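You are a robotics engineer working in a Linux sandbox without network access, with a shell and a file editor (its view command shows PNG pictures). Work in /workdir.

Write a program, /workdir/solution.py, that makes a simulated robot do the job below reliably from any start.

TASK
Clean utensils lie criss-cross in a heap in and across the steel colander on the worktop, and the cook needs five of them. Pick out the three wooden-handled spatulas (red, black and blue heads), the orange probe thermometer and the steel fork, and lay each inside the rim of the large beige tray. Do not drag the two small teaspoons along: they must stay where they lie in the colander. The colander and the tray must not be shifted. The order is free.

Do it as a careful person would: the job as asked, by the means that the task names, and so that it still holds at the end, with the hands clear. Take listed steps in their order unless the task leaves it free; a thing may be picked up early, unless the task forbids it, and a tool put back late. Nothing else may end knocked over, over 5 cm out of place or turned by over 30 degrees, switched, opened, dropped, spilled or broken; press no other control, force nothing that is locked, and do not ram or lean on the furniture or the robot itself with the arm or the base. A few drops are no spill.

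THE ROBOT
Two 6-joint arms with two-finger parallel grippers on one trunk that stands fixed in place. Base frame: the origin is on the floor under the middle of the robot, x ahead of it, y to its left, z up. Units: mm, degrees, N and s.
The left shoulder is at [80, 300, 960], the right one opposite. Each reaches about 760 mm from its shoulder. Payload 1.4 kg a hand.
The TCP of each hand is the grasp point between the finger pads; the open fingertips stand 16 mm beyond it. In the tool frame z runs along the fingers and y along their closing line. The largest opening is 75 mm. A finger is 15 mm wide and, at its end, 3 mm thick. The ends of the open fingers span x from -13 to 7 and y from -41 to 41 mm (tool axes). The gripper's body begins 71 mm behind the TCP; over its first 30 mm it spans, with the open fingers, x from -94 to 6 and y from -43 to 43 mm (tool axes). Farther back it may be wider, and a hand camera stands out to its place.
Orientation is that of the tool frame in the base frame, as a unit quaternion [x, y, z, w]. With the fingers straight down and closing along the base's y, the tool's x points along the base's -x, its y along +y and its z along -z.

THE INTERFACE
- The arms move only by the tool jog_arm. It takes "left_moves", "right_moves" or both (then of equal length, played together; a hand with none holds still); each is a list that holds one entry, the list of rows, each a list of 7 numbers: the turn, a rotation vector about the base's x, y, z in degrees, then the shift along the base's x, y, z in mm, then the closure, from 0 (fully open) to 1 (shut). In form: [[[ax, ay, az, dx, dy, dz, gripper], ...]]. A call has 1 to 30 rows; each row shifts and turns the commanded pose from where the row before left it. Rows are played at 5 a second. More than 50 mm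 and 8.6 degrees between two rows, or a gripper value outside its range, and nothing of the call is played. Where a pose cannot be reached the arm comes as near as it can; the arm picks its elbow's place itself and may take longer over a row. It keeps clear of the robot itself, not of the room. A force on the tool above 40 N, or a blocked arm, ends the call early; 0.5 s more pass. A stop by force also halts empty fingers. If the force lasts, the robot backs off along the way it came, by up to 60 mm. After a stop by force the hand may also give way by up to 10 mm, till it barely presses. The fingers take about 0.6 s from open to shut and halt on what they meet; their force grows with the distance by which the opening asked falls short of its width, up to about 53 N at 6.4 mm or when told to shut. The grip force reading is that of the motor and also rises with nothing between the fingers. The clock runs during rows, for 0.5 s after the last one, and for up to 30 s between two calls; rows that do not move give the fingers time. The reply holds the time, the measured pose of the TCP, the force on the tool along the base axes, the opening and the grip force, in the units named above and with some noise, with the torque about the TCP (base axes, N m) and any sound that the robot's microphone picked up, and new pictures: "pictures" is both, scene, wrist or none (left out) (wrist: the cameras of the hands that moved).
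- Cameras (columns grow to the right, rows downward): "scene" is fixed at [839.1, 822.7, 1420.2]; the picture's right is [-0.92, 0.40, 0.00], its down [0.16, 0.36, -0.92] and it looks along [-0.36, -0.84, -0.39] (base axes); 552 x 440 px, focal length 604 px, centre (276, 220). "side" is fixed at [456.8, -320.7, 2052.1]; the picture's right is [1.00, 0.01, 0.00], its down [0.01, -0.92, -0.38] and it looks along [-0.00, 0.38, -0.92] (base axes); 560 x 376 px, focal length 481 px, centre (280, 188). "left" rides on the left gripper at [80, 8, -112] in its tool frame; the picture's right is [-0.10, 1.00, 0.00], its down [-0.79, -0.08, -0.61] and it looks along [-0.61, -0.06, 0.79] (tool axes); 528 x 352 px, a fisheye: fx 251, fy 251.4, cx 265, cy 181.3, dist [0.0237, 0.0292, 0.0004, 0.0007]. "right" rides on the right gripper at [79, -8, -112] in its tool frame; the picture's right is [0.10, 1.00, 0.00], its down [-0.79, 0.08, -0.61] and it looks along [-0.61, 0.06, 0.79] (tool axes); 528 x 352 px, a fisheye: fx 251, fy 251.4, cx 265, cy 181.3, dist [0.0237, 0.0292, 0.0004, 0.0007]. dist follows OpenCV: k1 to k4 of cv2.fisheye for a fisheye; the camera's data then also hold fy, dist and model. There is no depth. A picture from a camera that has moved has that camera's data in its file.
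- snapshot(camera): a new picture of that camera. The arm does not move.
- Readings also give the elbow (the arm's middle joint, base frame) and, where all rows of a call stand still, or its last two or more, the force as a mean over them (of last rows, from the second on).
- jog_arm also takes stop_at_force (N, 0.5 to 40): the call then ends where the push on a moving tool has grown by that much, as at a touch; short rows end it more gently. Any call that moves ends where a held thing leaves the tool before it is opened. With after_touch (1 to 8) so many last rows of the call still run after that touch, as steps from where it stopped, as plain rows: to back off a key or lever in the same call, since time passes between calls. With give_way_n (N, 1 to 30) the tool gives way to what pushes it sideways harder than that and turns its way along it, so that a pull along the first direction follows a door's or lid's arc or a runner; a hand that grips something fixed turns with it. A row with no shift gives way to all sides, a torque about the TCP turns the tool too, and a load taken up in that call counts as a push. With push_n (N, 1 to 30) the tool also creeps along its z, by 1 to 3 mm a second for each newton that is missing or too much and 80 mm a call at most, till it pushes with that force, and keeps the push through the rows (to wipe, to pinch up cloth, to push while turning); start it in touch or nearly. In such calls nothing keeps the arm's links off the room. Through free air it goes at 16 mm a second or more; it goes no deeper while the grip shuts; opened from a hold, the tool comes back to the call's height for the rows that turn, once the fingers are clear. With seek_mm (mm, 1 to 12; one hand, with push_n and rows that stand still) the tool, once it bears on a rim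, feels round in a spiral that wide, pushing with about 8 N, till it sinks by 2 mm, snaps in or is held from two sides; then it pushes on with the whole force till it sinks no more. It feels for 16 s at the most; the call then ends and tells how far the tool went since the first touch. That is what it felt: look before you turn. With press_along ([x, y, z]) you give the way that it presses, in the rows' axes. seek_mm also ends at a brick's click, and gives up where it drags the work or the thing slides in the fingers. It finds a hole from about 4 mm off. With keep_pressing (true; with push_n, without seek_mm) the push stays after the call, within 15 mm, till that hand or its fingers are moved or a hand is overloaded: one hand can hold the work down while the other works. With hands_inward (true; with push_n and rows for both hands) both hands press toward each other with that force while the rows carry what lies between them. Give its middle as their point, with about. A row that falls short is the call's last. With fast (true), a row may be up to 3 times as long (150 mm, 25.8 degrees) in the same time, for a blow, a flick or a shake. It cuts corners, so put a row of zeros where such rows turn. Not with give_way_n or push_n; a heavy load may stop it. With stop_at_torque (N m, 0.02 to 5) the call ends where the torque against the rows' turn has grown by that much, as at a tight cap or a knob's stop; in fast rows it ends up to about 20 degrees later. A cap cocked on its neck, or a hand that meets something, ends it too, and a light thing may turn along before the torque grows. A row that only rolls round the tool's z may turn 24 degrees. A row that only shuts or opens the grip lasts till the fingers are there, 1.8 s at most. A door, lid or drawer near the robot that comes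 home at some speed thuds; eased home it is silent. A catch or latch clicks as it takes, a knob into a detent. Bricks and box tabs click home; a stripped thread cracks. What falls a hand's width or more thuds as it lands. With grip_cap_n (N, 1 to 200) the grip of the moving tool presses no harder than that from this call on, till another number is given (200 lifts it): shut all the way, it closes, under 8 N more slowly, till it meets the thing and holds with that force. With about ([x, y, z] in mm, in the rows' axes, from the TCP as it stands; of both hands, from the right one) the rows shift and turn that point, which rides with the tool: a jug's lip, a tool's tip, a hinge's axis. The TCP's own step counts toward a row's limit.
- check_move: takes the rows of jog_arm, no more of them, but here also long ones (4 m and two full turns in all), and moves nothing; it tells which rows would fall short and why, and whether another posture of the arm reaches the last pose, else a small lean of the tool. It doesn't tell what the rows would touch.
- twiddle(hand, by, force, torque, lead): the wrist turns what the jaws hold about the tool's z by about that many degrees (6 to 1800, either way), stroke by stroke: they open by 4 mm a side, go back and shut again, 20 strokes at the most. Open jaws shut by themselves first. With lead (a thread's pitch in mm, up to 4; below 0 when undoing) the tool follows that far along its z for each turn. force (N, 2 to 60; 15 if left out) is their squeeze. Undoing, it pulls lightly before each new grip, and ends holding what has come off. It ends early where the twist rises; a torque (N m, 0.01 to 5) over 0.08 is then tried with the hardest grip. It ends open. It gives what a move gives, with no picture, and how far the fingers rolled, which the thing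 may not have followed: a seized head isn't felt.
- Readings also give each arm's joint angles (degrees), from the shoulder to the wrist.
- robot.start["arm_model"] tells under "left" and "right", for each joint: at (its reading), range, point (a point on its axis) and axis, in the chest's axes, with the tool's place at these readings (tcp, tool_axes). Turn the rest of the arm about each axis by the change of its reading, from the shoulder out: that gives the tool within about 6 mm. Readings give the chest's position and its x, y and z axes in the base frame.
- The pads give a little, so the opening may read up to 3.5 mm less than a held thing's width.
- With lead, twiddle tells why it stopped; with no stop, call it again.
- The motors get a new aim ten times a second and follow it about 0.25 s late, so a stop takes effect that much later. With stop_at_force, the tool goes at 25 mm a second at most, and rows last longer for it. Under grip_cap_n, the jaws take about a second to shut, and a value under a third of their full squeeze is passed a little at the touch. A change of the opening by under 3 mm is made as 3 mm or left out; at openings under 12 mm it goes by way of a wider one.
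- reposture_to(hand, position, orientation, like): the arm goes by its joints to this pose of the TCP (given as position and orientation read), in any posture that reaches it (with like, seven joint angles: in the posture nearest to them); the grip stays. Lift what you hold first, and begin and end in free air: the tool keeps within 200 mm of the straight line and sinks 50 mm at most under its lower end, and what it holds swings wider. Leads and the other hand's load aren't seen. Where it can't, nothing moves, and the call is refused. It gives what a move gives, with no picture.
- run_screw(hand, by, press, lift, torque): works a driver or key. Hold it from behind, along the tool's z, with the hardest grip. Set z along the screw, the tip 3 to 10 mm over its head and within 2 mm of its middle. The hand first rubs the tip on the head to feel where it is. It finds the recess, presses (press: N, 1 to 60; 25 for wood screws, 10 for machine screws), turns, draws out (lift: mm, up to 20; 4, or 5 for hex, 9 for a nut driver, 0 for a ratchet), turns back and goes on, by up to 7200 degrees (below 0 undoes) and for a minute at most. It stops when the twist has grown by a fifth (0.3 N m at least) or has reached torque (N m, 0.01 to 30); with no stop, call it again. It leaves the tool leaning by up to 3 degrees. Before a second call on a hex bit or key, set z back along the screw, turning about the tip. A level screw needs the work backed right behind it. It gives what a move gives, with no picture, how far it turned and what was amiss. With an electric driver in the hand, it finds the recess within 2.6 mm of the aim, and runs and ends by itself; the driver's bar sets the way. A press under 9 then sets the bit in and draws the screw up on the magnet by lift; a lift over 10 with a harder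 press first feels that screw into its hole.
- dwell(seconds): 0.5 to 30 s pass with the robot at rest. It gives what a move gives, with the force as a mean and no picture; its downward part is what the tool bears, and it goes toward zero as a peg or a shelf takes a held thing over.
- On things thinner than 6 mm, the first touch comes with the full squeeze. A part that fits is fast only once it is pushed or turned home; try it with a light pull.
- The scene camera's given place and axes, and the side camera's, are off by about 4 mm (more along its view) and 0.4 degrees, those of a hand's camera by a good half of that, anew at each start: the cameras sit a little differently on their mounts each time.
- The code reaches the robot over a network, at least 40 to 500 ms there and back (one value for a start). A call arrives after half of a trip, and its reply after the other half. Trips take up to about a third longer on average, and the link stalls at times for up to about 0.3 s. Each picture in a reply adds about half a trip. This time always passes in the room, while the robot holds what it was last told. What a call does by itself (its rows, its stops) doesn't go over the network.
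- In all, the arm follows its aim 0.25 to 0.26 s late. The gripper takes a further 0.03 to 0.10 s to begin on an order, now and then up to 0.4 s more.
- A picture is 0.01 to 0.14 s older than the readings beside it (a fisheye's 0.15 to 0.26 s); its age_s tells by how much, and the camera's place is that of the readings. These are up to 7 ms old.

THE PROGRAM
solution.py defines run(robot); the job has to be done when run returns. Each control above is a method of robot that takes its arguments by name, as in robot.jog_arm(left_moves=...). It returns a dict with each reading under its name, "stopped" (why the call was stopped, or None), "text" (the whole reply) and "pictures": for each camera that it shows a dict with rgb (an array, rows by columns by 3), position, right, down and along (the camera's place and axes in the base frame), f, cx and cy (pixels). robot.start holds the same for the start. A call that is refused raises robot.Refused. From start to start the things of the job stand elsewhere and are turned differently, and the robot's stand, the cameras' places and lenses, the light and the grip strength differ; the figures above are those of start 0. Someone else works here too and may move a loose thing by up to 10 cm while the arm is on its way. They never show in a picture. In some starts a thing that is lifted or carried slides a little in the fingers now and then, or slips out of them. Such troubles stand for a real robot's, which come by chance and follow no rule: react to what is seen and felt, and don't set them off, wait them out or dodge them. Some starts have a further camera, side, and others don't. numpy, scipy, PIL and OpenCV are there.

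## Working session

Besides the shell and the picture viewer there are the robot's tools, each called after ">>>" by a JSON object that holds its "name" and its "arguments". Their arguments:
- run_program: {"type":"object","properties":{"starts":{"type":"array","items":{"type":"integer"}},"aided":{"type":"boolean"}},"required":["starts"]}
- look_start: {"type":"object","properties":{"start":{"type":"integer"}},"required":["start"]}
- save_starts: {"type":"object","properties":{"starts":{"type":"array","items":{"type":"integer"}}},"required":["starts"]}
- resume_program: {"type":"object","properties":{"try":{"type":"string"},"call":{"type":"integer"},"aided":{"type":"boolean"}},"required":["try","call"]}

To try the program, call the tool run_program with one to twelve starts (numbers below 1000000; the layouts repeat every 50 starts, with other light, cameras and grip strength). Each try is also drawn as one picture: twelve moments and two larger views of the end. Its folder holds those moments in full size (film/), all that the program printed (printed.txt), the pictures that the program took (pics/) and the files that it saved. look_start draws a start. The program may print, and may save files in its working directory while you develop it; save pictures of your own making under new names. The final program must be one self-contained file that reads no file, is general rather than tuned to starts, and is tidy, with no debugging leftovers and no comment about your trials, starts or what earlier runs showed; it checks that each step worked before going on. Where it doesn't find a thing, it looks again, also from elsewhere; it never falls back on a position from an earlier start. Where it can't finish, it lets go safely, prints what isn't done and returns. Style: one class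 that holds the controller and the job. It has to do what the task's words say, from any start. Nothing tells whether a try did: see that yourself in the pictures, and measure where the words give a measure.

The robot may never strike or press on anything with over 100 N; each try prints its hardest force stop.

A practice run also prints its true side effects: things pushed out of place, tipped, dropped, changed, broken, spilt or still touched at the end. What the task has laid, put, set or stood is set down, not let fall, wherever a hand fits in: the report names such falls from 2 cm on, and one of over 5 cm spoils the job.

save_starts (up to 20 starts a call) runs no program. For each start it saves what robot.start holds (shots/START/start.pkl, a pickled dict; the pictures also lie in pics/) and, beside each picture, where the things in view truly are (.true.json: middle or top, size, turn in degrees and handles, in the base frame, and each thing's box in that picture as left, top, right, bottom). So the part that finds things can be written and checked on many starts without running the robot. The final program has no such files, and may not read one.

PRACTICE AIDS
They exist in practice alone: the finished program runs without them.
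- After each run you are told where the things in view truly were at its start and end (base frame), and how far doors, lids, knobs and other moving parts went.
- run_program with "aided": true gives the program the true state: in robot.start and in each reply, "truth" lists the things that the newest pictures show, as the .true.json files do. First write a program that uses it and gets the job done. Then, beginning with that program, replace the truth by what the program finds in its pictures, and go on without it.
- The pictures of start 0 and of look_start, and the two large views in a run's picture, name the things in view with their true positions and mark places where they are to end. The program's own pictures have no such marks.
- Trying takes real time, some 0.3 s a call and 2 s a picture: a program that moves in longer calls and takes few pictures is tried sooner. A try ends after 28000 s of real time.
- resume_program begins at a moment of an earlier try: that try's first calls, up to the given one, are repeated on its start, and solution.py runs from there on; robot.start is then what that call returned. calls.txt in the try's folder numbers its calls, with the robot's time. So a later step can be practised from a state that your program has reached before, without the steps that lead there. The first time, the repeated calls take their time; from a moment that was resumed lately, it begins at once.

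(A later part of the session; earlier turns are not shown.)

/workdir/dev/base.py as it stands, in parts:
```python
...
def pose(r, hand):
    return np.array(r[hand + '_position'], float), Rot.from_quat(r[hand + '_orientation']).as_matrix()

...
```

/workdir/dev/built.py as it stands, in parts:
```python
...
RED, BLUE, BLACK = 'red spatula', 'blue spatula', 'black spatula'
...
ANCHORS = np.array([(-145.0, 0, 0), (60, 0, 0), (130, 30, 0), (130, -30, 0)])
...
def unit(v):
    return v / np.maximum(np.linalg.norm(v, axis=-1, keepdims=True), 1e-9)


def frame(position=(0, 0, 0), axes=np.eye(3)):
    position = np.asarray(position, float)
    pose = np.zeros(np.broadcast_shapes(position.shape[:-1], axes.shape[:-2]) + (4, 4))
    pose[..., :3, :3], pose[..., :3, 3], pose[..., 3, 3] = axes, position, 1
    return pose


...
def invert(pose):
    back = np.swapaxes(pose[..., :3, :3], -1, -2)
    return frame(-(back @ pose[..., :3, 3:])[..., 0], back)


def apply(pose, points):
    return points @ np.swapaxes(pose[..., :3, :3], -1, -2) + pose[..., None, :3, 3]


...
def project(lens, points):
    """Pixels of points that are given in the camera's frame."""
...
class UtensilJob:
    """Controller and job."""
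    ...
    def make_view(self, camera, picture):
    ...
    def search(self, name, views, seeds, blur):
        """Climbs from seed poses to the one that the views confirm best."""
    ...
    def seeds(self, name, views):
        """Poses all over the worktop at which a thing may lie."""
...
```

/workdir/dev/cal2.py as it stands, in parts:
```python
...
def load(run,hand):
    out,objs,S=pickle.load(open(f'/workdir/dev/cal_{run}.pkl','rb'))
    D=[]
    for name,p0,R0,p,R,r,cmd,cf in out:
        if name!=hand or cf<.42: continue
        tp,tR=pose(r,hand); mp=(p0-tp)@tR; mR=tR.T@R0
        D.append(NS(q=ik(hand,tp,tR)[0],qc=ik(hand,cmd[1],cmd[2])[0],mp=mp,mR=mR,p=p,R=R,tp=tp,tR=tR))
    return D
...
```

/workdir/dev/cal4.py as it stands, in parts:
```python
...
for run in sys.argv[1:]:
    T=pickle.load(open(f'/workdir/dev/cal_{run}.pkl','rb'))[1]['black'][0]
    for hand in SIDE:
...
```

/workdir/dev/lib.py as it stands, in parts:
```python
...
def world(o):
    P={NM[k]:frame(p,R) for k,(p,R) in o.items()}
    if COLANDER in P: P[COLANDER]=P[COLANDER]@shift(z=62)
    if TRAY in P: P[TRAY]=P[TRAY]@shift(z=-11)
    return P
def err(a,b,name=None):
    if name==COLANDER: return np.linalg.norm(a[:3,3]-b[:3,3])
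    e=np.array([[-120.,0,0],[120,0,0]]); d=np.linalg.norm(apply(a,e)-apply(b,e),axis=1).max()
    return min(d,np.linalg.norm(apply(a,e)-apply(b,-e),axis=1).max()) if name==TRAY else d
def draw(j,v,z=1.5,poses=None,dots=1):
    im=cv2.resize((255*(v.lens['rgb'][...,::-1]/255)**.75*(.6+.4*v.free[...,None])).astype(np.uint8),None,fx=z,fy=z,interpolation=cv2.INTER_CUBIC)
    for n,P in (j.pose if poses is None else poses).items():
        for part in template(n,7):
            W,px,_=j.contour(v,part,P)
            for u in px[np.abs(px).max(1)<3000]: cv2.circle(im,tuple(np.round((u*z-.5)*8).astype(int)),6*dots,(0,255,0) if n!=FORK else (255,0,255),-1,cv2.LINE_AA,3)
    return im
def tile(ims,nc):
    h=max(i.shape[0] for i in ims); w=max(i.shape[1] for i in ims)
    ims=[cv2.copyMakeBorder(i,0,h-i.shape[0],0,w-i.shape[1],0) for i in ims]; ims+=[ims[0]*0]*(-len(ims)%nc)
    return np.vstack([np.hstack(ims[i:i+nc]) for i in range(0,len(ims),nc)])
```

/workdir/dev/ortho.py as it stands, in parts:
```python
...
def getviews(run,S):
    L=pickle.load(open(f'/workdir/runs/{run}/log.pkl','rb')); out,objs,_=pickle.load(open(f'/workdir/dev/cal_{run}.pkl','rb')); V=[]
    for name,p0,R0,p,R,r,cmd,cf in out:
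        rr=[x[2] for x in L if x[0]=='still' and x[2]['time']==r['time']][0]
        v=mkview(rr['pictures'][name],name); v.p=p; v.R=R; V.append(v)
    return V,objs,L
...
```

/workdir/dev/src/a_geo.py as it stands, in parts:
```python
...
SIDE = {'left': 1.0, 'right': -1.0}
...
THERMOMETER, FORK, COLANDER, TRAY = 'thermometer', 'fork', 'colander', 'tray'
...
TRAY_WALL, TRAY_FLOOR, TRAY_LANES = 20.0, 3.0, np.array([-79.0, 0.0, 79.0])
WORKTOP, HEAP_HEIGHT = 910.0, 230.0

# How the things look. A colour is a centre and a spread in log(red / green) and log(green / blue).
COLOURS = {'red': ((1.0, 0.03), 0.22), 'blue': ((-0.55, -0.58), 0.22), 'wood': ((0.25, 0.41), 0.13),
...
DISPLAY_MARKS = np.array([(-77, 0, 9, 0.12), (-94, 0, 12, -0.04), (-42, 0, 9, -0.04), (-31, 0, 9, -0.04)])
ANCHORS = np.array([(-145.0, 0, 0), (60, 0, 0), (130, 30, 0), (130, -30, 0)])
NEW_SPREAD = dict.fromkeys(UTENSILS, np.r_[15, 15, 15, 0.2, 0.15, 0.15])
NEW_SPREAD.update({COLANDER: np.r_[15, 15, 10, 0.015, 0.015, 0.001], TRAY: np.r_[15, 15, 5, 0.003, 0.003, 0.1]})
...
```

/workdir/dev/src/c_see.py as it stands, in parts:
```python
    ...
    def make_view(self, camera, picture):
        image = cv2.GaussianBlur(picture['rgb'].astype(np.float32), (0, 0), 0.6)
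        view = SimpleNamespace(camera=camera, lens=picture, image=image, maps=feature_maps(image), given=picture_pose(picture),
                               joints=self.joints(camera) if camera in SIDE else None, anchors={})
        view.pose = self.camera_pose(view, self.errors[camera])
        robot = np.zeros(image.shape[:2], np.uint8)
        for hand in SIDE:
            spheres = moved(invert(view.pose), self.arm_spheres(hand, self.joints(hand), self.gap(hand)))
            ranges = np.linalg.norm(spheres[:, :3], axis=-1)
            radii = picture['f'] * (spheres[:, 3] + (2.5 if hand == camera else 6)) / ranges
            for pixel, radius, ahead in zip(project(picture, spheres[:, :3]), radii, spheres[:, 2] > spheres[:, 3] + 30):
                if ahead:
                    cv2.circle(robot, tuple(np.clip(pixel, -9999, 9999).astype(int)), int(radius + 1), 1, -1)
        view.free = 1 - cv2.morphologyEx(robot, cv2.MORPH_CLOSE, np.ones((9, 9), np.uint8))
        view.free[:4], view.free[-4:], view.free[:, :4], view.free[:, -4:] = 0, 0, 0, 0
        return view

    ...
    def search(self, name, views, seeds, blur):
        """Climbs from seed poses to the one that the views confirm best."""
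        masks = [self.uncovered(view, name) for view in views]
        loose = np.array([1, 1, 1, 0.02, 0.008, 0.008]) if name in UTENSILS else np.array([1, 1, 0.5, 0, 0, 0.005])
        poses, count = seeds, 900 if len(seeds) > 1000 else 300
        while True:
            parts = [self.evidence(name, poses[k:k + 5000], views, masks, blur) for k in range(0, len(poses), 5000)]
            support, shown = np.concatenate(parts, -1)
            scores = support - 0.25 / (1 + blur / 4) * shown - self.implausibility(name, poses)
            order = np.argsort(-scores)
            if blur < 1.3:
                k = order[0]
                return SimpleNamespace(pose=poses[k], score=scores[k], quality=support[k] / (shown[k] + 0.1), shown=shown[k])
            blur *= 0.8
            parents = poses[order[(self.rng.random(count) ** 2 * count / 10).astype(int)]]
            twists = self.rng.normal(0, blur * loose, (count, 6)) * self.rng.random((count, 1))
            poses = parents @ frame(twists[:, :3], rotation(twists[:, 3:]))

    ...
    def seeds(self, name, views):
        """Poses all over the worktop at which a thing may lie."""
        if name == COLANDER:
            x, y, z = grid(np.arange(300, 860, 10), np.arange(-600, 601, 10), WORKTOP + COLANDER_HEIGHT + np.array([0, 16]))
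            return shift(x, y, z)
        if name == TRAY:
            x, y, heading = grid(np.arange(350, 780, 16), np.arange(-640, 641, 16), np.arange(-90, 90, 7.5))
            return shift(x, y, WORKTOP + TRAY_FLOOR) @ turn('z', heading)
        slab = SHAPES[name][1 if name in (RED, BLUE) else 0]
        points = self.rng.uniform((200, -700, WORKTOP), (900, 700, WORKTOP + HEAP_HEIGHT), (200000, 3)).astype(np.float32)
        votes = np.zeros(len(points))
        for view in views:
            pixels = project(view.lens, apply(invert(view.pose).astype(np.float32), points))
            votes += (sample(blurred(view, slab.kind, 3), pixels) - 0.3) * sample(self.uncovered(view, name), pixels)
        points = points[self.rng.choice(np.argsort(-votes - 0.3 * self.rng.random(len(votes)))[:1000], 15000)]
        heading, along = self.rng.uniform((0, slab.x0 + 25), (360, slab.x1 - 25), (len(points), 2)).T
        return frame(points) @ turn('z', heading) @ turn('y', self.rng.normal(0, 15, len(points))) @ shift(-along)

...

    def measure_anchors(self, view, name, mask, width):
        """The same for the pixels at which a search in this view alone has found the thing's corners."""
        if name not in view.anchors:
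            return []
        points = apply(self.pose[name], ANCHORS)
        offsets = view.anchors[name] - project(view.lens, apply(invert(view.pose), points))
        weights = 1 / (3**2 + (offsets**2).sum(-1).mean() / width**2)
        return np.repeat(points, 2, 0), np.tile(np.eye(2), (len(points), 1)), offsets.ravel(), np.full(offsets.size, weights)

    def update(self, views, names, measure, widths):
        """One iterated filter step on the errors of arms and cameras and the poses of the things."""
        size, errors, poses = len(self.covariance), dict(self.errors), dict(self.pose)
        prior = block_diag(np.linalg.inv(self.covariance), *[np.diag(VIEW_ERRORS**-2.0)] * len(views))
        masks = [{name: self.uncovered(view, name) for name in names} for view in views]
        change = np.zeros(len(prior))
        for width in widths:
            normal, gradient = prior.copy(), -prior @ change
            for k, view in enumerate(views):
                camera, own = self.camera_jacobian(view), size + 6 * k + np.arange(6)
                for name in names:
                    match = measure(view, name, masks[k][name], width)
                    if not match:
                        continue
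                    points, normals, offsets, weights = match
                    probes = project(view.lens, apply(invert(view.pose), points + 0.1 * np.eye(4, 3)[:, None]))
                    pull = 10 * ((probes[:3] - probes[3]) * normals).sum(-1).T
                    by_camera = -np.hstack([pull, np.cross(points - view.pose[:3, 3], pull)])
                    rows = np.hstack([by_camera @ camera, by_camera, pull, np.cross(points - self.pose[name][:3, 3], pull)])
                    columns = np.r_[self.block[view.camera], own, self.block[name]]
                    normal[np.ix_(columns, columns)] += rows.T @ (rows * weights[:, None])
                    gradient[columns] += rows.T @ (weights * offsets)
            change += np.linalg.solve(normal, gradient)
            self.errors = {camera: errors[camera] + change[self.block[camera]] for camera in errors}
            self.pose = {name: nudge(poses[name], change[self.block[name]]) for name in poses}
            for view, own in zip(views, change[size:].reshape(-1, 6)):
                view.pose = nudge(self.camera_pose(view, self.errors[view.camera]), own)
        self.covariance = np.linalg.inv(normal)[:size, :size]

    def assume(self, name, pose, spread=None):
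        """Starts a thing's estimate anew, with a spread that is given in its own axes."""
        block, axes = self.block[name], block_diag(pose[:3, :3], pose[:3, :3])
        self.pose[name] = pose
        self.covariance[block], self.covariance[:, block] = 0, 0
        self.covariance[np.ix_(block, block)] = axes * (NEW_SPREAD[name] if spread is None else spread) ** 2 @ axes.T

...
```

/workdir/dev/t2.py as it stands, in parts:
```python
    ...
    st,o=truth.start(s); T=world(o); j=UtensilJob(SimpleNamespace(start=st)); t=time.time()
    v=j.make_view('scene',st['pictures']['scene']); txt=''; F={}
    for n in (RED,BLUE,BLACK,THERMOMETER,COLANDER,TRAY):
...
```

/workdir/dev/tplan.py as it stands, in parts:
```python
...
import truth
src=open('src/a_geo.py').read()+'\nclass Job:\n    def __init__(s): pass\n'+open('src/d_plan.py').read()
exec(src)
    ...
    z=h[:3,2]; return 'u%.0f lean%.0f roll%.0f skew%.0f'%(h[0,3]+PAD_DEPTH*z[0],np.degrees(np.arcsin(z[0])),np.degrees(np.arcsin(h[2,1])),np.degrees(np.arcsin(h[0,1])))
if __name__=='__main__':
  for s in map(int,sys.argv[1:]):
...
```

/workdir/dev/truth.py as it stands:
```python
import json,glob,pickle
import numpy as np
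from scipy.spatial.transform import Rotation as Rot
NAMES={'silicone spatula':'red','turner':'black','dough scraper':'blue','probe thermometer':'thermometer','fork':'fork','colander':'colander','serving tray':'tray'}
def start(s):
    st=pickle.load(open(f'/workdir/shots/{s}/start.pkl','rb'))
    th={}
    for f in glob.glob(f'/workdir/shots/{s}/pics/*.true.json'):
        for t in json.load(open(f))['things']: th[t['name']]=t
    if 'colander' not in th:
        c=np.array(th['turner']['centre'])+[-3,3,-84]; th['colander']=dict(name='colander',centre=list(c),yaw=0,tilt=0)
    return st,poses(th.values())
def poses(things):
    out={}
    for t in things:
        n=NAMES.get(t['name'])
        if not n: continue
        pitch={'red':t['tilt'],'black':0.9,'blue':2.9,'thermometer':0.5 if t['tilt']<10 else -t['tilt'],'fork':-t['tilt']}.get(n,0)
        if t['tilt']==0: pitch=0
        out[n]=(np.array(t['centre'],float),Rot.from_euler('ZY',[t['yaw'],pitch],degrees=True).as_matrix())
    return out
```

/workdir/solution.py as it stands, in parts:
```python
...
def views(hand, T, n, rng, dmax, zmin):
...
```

View /workdir/dev/v.png

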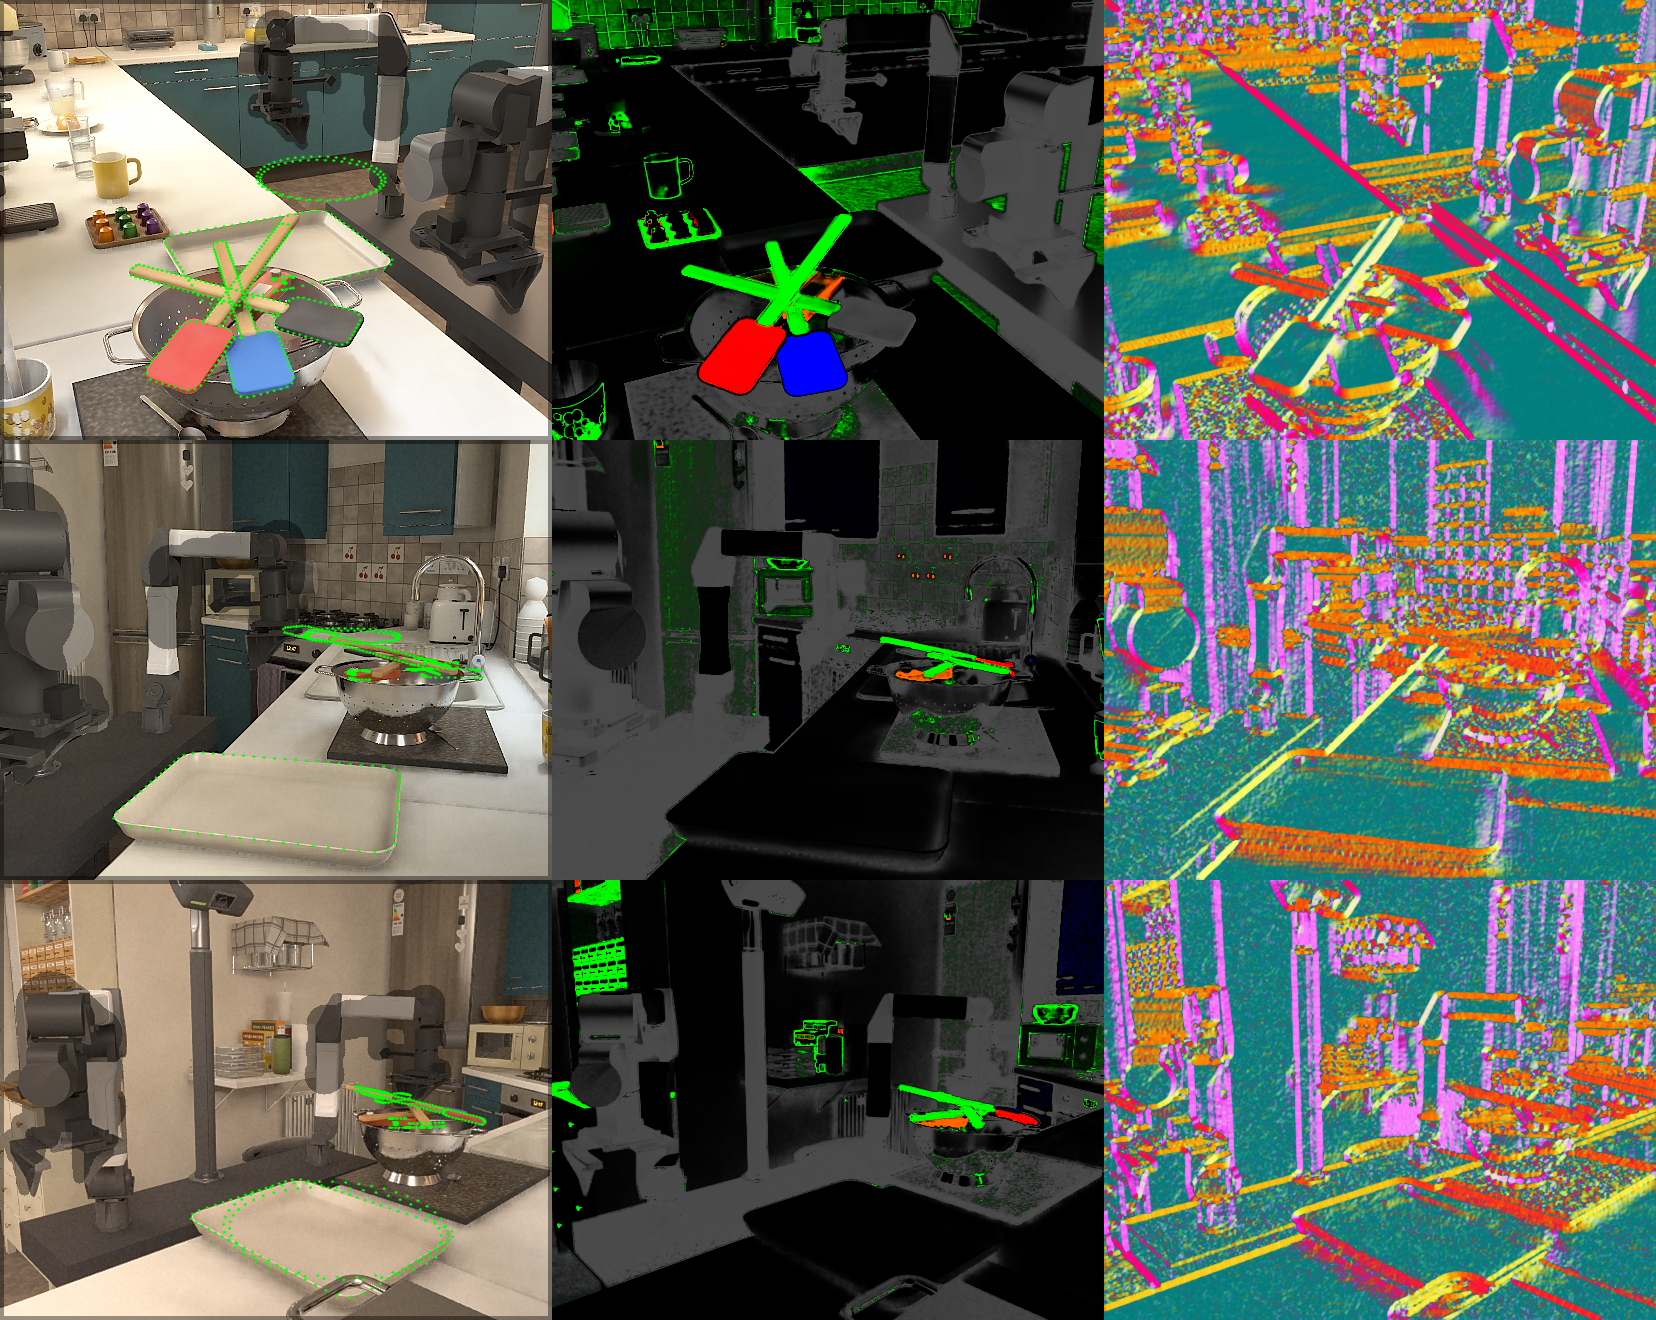

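```bash
cd /workdir/dev; cat > t3.py <<'E'
from lib import *
def probe(run):
    L=pickle.load(open(f'/workdir/runs/{run}/log.pkl','rb')); out,objs,_=pickle.load(open(f'/workdir/dev/cal_{run}.pkl','rb')); V=[]
    for name,p0,R0,p,R,r,cmd,cf in out:
        rr=[x[2] for x in L if x[0]=='still' and x[2]['time']==r['time']][0]; V.append((name,rr,frame(p,R)))
    return L[0][2],V,world(objs)
if __name__=='__main__':
  ims=[]
  for run in sys.argv[1:]:
    st,V,T=probe(run); j=UtensilJob(SimpleNamespace(start=st))
    for name,r,true in V[::2]:
        j.state=r; j.pose={}; v=j.make_view(name,r['pictures'][name]); txt=''; t=time.time(); F={}
        for n in (RED,BLUE):
            f=j.search(n,[v],j.seeds(n,[v]),8); tp=v.pose@invert(true)@T[n]; g=j.search(n,[v],tp[None].repeat(50,0),3); F[n]=f.pose
            px=lambda P:project(v.lens,apply(invert(v.pose)@P,ANCHORS))
            txt+=' %s %.2f/%.2f q%.2f sh%.2f e%3.0f %3.0fpx'%(n[:3],f.score,g.score,f.quality,f.shown,err(f.pose,tp),np.abs(px(f.pose)-px(tp)).max())
        d=true[:3,3]-T[BLACK][:3,3]
        print(name[0],'d%.0f el%.0f'%(np.linalg.norm(d),np.degrees(np.arcsin(unit(d)[2]))),txt,'%.1fs'%(time.time()-t)); ims.append(draw(j,v,1,F))
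  cv2.imwrite('v.png',tile(ims[:9],3))
E
python t3.py 005_start12 005_start205
```

```text
l d354 el25  red 0.40/0.43 q0.55 sh1.00 e 29  11px blu 0.53/0.46 q0.66 sh1.00 e129  11px 0.4s
l d349 el30  red 0.59/0.57 q0.71 sh1.00 e 19  25px blu 0.50/0.47 q0.64 sh1.00 e 78  33px 0.5s
l d293 el49  red 0.65/0.65 q0.77 sh1.00 e  5   5px blu 0.36/0.36 q0.63 sh0.68 e 12   6px 0.6s
l d342 el41  red 0.60/0.61 q0.73 sh1.00 e 19   3px blu 0.54/0.54 q0.67 sh1.00 e 51   9px 0.6s
l d340 el48  red 0.65/0.66 q0.77 sh1.00 e  7   2px blu 0.56/0.58 q0.69 sh1.00 e  2   2px 0.4s
l d331 el40  red 0.44/0.45 q0.67 sh0.78 e 21   3px blu 0.19/0.25 q0.45 sh0.59 e 59  22px 0.4s
l d359 el22  red 0.52/0.53 q0.73 sh0.84 e 35   9px blu 0.49/0.53 q0.69 sh0.85 e 29   9px 0.4s
l d327 el47  red 0.44/0.55 q0.61 sh0.92 e136  44px blu 0.47/0.47 q0.60 sh1.00 e117  51px 0.4s
l d308 el47  red 0.57/0.59 q0.76 sh0.86 e 36   4px blu 0.43/0.42 q0.66 sh0.80 e 33  10px 0.4s
l d348 el27  red 0.49/0.54 q0.62 sh1.00 e 33   3px blu 0.44/0.41 q0.63 sh0.88 e138  15px 0.4s
l d306 el31  red 0.51/0.52 q0.67 sh0.95 e 32   4px blu 0.55/0.49 q0.70 sh0.96 e 36   7px 0.6s
r d436 el29  red 0.56/0.57 q0.69 sh1.00 e 10   4px blu 0.41/0.43 q0.55 sh1.00 e 42   1px 0.5s
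r d464 el35  red 0.49/0.56 q0.63 sh1.00 e 78  12px blu 0.46/0.48 q0.60 sh1.00 e 44   3px 0.5s
r d434 el32  red 0.58/0.58 q0.71 sh0.99 e 35  11px blu 0.43/0.45 q0.57 sh1.00 e 13   3px 0.4s
r d325 el41  red 0.63/0.64 q0.76 sh0.99 e 17   7px blu 0.52/0.53 q0.65 sh1.00 e  6   3px 0.4s
l d372 el27  red 0.37/0.41 q0.52 sh1.00 e265  48px blu 0.45/0.42 q0.59 sh1.00 e 61   8px 0.4s
l d251 el41  red 0.30/0.28 q0.52 sh0.78 e136  58px blu 0.25/0.24 q0.48 sh0.74 e135  58px 0.4s
l d312 el29  red 0.43/0.42 q0.61 sh0.91 e105  34px blu 0.51/0.52 q0.65 sh1.00 e 15   3px 0.4s
l d350 el27  red 0.41/0.43 q0.55 sh1.00 e179  57px blu 0.46/0.37 q0.60 sh0.99 e134  11px 0.5s
l d284 el38  red 0.49/0.55 q0.63 sh1.00 e 61  54px blu 0.33/0.25 q0.57 sh0.72 e 97  16px 0.5s
l d343 el46  red 0.27/0.31 q0.52 sh0.67 e 89   7px blu 0.10/0.19 q0.28 sh0.84 e288 154px 0.5s
l d330 el28  red 0.35/0.28 q0.49 sh1.00 e244  96px blu 0.14/0.11 q0.39 sh0.54 e311 235px 0.4s
l d361 el28  red 0.56/0.55 q0.70 sh0.98 e 27  35px blu 0.21/0.21 q0.45 sh0.64 e330 232px 0.4s
l d320 el48  red 0.63/0.64 q0.75 sh1.00 e  3   2px blu 0.37/0.32 q0.55 sh0.88 e 66  55px 0.3s
l d311 el47  red 0.51/0.58 q0.67 sh0.95 e 41  37px blu 0.55/0.54 q0.68 sh1.00 e 30   8px 0.3s
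l d374 el39  red 0.55/0.57 q0.68 sh1.00 e 37   3px blu 0.48/0.44 q0.62 sh1.00 e 47  15px 0.5s
r d419 el27  red 0.52/0.54 q0.65 sh1.00 e 23  23px blu 0.42/0.43 q0.56 sh1.00 e  8   2px 0.4s
r d444 el26  red 0.50/0.52 q0.64 sh1.00 e 13   1px blu 0.36/0.39 q0.51 sh1.00 e 40   2px 0.4s
r d420 el24  red 0.44/0.48 q0.58 sh1.00 e 67   8px blu 0.35/0.36 q0.50 sh1.00 e 11   2px 0.4s
r d393 el32  red 0.48/0.60 q0.62 sh1.00 e 53  28px blu 0.43/0.43 q0.57 sh1.00 e 36   4px 0.4s
```

```bash
cd /workdir/dev
python - <<'E'
p='src/c_see.py'; s=open(p).read()
a=s.index("    def measure_anchors"); b=s.index("    def update(self")
s=s[:a]+'''    def measure_patch(self, view, name, mask, width):
        """The same for the middle of a utensil's patch of colour."""
        if name not in view.patches:
            return []
        points = apply(self.pose[name], PATCHES[name][1][None])
        offsets = view.patches[name] - project(view.lens, apply(invert(view.pose), points))[0]
        noise = 8 * view.lens['f'] / np.linalg.norm(points - view.pose[:3, 3])
        return points.repeat(2, 0), np.eye(2), offsets, np.full(2, 1 / (noise**2 + offsets @ offsets / width))

    def find_patch(self, name, views):
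        """Matches a utensil's patch of colour across views whose cameras may still be off by degrees."""
        kind, middle = PATCHES[name]
        points, votes, matches = self.rng.uniform(*WORKSPACE, (100000, 3)), 0, []
        for view in views:
            patches = cv2.morphologyEx((view.maps[kind] > 0.5) * view.free, cv2.MORPH_CLOSE, np.ones((7, 7), np.uint8))
            _, _, stats, centres = cv2.connectedComponentsWithStats(patches)
            large = 1 + np.argsort(-stats[1:, cv2.CC_STAT_AREA])[:6]
            local = apply(invert(view.pose), points)
            area = stats[large, cv2.CC_STAT_AREA] * (local**2).sum(-1, keepdims=True) / view.lens['f'] ** 2
            spread = view.lens['f'] * (0.08 if view.camera in SIDE else 0.02)
            miss = ((project(view.lens, local)[:, None] - centres[large]) ** 2).sum(-1) / spread**2
            fits = np.exp(-(miss + np.log(area / 2200) ** 2) / 2)
            votes = votes + fits.max(-1, initial=0)
            matches.append((fits, centres[large]))
        best = np.argmax(votes)
        for view, (fits, centres) in zip(views, matches):
            view.patches.pop(name, None)
            if fits[best].max(initial=0) > 0.08:
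                view.patches[name] = centres[fits[best].argmax()]
        return frame(points[best] - middle) if sum(name in view.patches for view in views) >= 2 else None

'''+s[b:]
s=s.replace("anchors={})","patches={})")
s=s.replace("self.rng.uniform((200, -700, WORKTOP), (900, 700, WORKTOP + HEAP_HEIGHT), (200000, 3))","self.rng.uniform(*WORKSPACE, (200000, 3))")
s=s.replace("parents = poses[order[(self.rng.random(count) ** 2 * count / 10).astype(int)]]","parents = poses[order[(self.rng.random(count) ** 2 * min(count / 10, len(poses))).astype(int)]]")
open(p,'w').write(s)
p='src/a_geo.py'; s=open(p).read()
s=s.replace("ANCHORS = np.array([(-145.0, 0, 0), (60, 0, 0), (130, 30, 0), (130, -30, 0)])\n","PATCHES = {RED: ('red', np.r_[103.0, 0, 0]), BLUE: ('blue', np.r_[103.0, 0, 0]), THERMOMETER: ('orange', np.r_[-60.0, 0, 0])}\n")
s=s.replace("WORKTOP, HEAP_HEIGHT = 910.0, 230.0\n","WORKTOP, HEAP_HEIGHT = 910.0, 230.0\nWORKSPACE = ((220, -650, WORKTOP), (860, 650, WORKTOP + HEAP_HEIGHT))\n")
open(p,'w').write(s)
E
cat > t4.py <<'E'
from t3 import *
rng=np.random.default_rng(int(sys.argv[1])); ims=[]
for run in ('004_start0','005_start12','005_start205','005_start102'):
    st,V,T=probe(run)
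    for rep in range(3):
        j=UtensilJob(SimpleNamespace(start=st)); t=time.time(); views=[j.make_view('scene',st['pictures']['scene'])]; TR=[views[0].pose]
        for hand,n in(('left',3),('right',2)):
            VV=[x for x in V if x[0]==hand]
            for k in rng.permutation(len(VV))[:n]:
                j.state=VV[k][1]; views.append(j.make_view(hand,j.state['pictures'][hand])); TR.append(VV[k][2])
        def camerr(): 
            D=np.array([(v.pose@invert(tr)@T[BLACK])[:3,3] for v,tr in zip(views,TR)]); return np.linalg.norm(D-D.mean(0),axis=1).round()
        txt=str(camerr())
        for n in PATCHES:
            p=j.find_patch(n,views)
            if p is not None: j.assume(n,p,np.r_[60,60,60,.01,.01,.01])
        j.update(views,list(j.pose),j.measure_patch,(100,100,30,10,3,3)); txt+=str(camerr()); j.pose={}
        for n in (RED,BLUE,BLACK,THERMOMETER,COLANDER,TRAY):
            f=j.search(n,views,j.seeds(n,views),8); j.assume(n,f.pose); txt+=' %s q%.2f e%.0f'%(n[:3],f.quality,err(f.pose,T[n],n))
        j.update(views,list(j.pose),j.measure,(5,4,3,2.2,1.6,1.2,1,1))
        print(run,txt,camerr(),[round(err(j.pose[n],T[n],n)) for n in j.pose],'%.1f'%(time.time()-t))
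E
python t4.py 0
```

```text
004_start0 [4. 1. 5. 2.][3. 3. 2. 3.] red q0.73 e5 blu q0.67 e5 bla q0.75 e5 the q0.59 e212 col q0.72 e2 tra q0.68 e7 [3. 1. 2. 1.] [3, 2, 2, 198, 2, 2] 7.0
004_start0 [4. 3. 2. 5.][5. 3. 3. 3.] red q0.76 e4 blu q0.66 e3 bla q0.83 e5 the q0.81 e26 col q0.70 e3 tra q0.72 e6 [3. 1. 1. 1.] [4, 4, 4, 30, 4, 5] 5.8
004_start0 [3. 1. 2. 2.][3. 3. 1. 2.] red q0.78 e17 blu q0.73 e5 bla q0.77 e5 the q0.70 e73 col q0.71 e4 tra q0.68 e2 [3. 1. 1. 1.] [3, 3, 3, 37, 2, 2] 6.4
005_start12 [14. 12. 16. 13.  6. 18.][ 6.  5. 12.  8.  4.  8.] red q0.62 e8 blu q0.51 e9 bla q0.58 e10 the q0.53 e56 col q0.52 e9 tra q0.52 e847 [5. 1. 1. 1. 0. 2.] [3, 3, 3, 57, 3, 818] 8.9
005_start12 [12. 12.  9. 15. 13. 15.][ 7.  7. 10. 10.  8. 12.] red q0.61 e9 blu q0.54 e11 bla q0.64 e8 the q0.62 e10 col q0.57 e6 tra q0.62 e9 [5. 2. 2. 2. 2. 1.] [5, 5, 5, 4, 5, 7] 8.9
005_start12 [17.  4. 14.  9. 19.  5.][ 4.  5.  9.  5. 12.  3.] red q0.60 e8 blu q0.60 e7 bla q0.59 e9 the q0.63 e20 col q0.66 e4 tra q0.50 e364 [5. 1. 2. 1. 4. 1.] [2, 2, 3, 2, 2, 363] 8.9
005_start205 [ 9. 12.  9.  8.  8.  9.][7. 8. 5. 5. 5. 4.] red q0.62 e10 blu q0.57 e11 bla q0.74 e10 the q0.86 e9 col q0.64 e8 tra q0.57 e507 [8. 4. 2. 1. 2. 1.] [8, 7, 7, 8, 5, 505] 8.2
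005_start205 [ 9.  8. 12.  5.  8. 11.][8. 3. 5. 5. 1. 3.] red q0.60 e15 blu q0.53 e15 bla q0.76 e14 the q0.81 e20 col q0.66 e11 tra q0.58 e512 [13.  2.  4.  3.  2.  3.] [12, 10, 11, 12, 8, 507] 8.2
005_start205 [13. 14. 11.  6. 11.  9.][7. 5. 5. 2. 3. 2.] red q0.62 e14 blu q0.57 e15 bla q0.72 e12 the q0.76 e16 col q0.66 e9 tra q0.56 e507 [10.  3.  2.  2.  2.  2.] [10, 10, 10, 10, 9, 507] 8.1
005_start102 [ 6. 14.  8.  9.][ 4. 10.  4.  7.] red q0.68 e9 blu q0.63 e9 bla q0.71 e10 the q0.58 e197 col q0.61 e5 tra q0.76 e20 [7. 1. 1. 7.] [5, 5, 4, 176, 3, 5] 5.6
005_start102 [7. 9. 7. 4.][5. 5. 5. 4.] red q0.63 e14 blu q0.61 e7 bla q0.72 e7 the q0.62 e144 col q0.59 e6 tra q0.74 e774 [7. 7. 1. 1.] [5, 5, 4, 145, 4, 774] 5.3
005_start102 [8. 4. 7. 5.][6. 3. 5. 4.] red q0.60 e9 blu q0.57 e10 bla q0.71 e10 the q0.63 e86 col q0.60 e10 tra q0.56 e791 [5. 1. 2. 2.] [6, 5, 4, 95, 4, 785] 5.6
```

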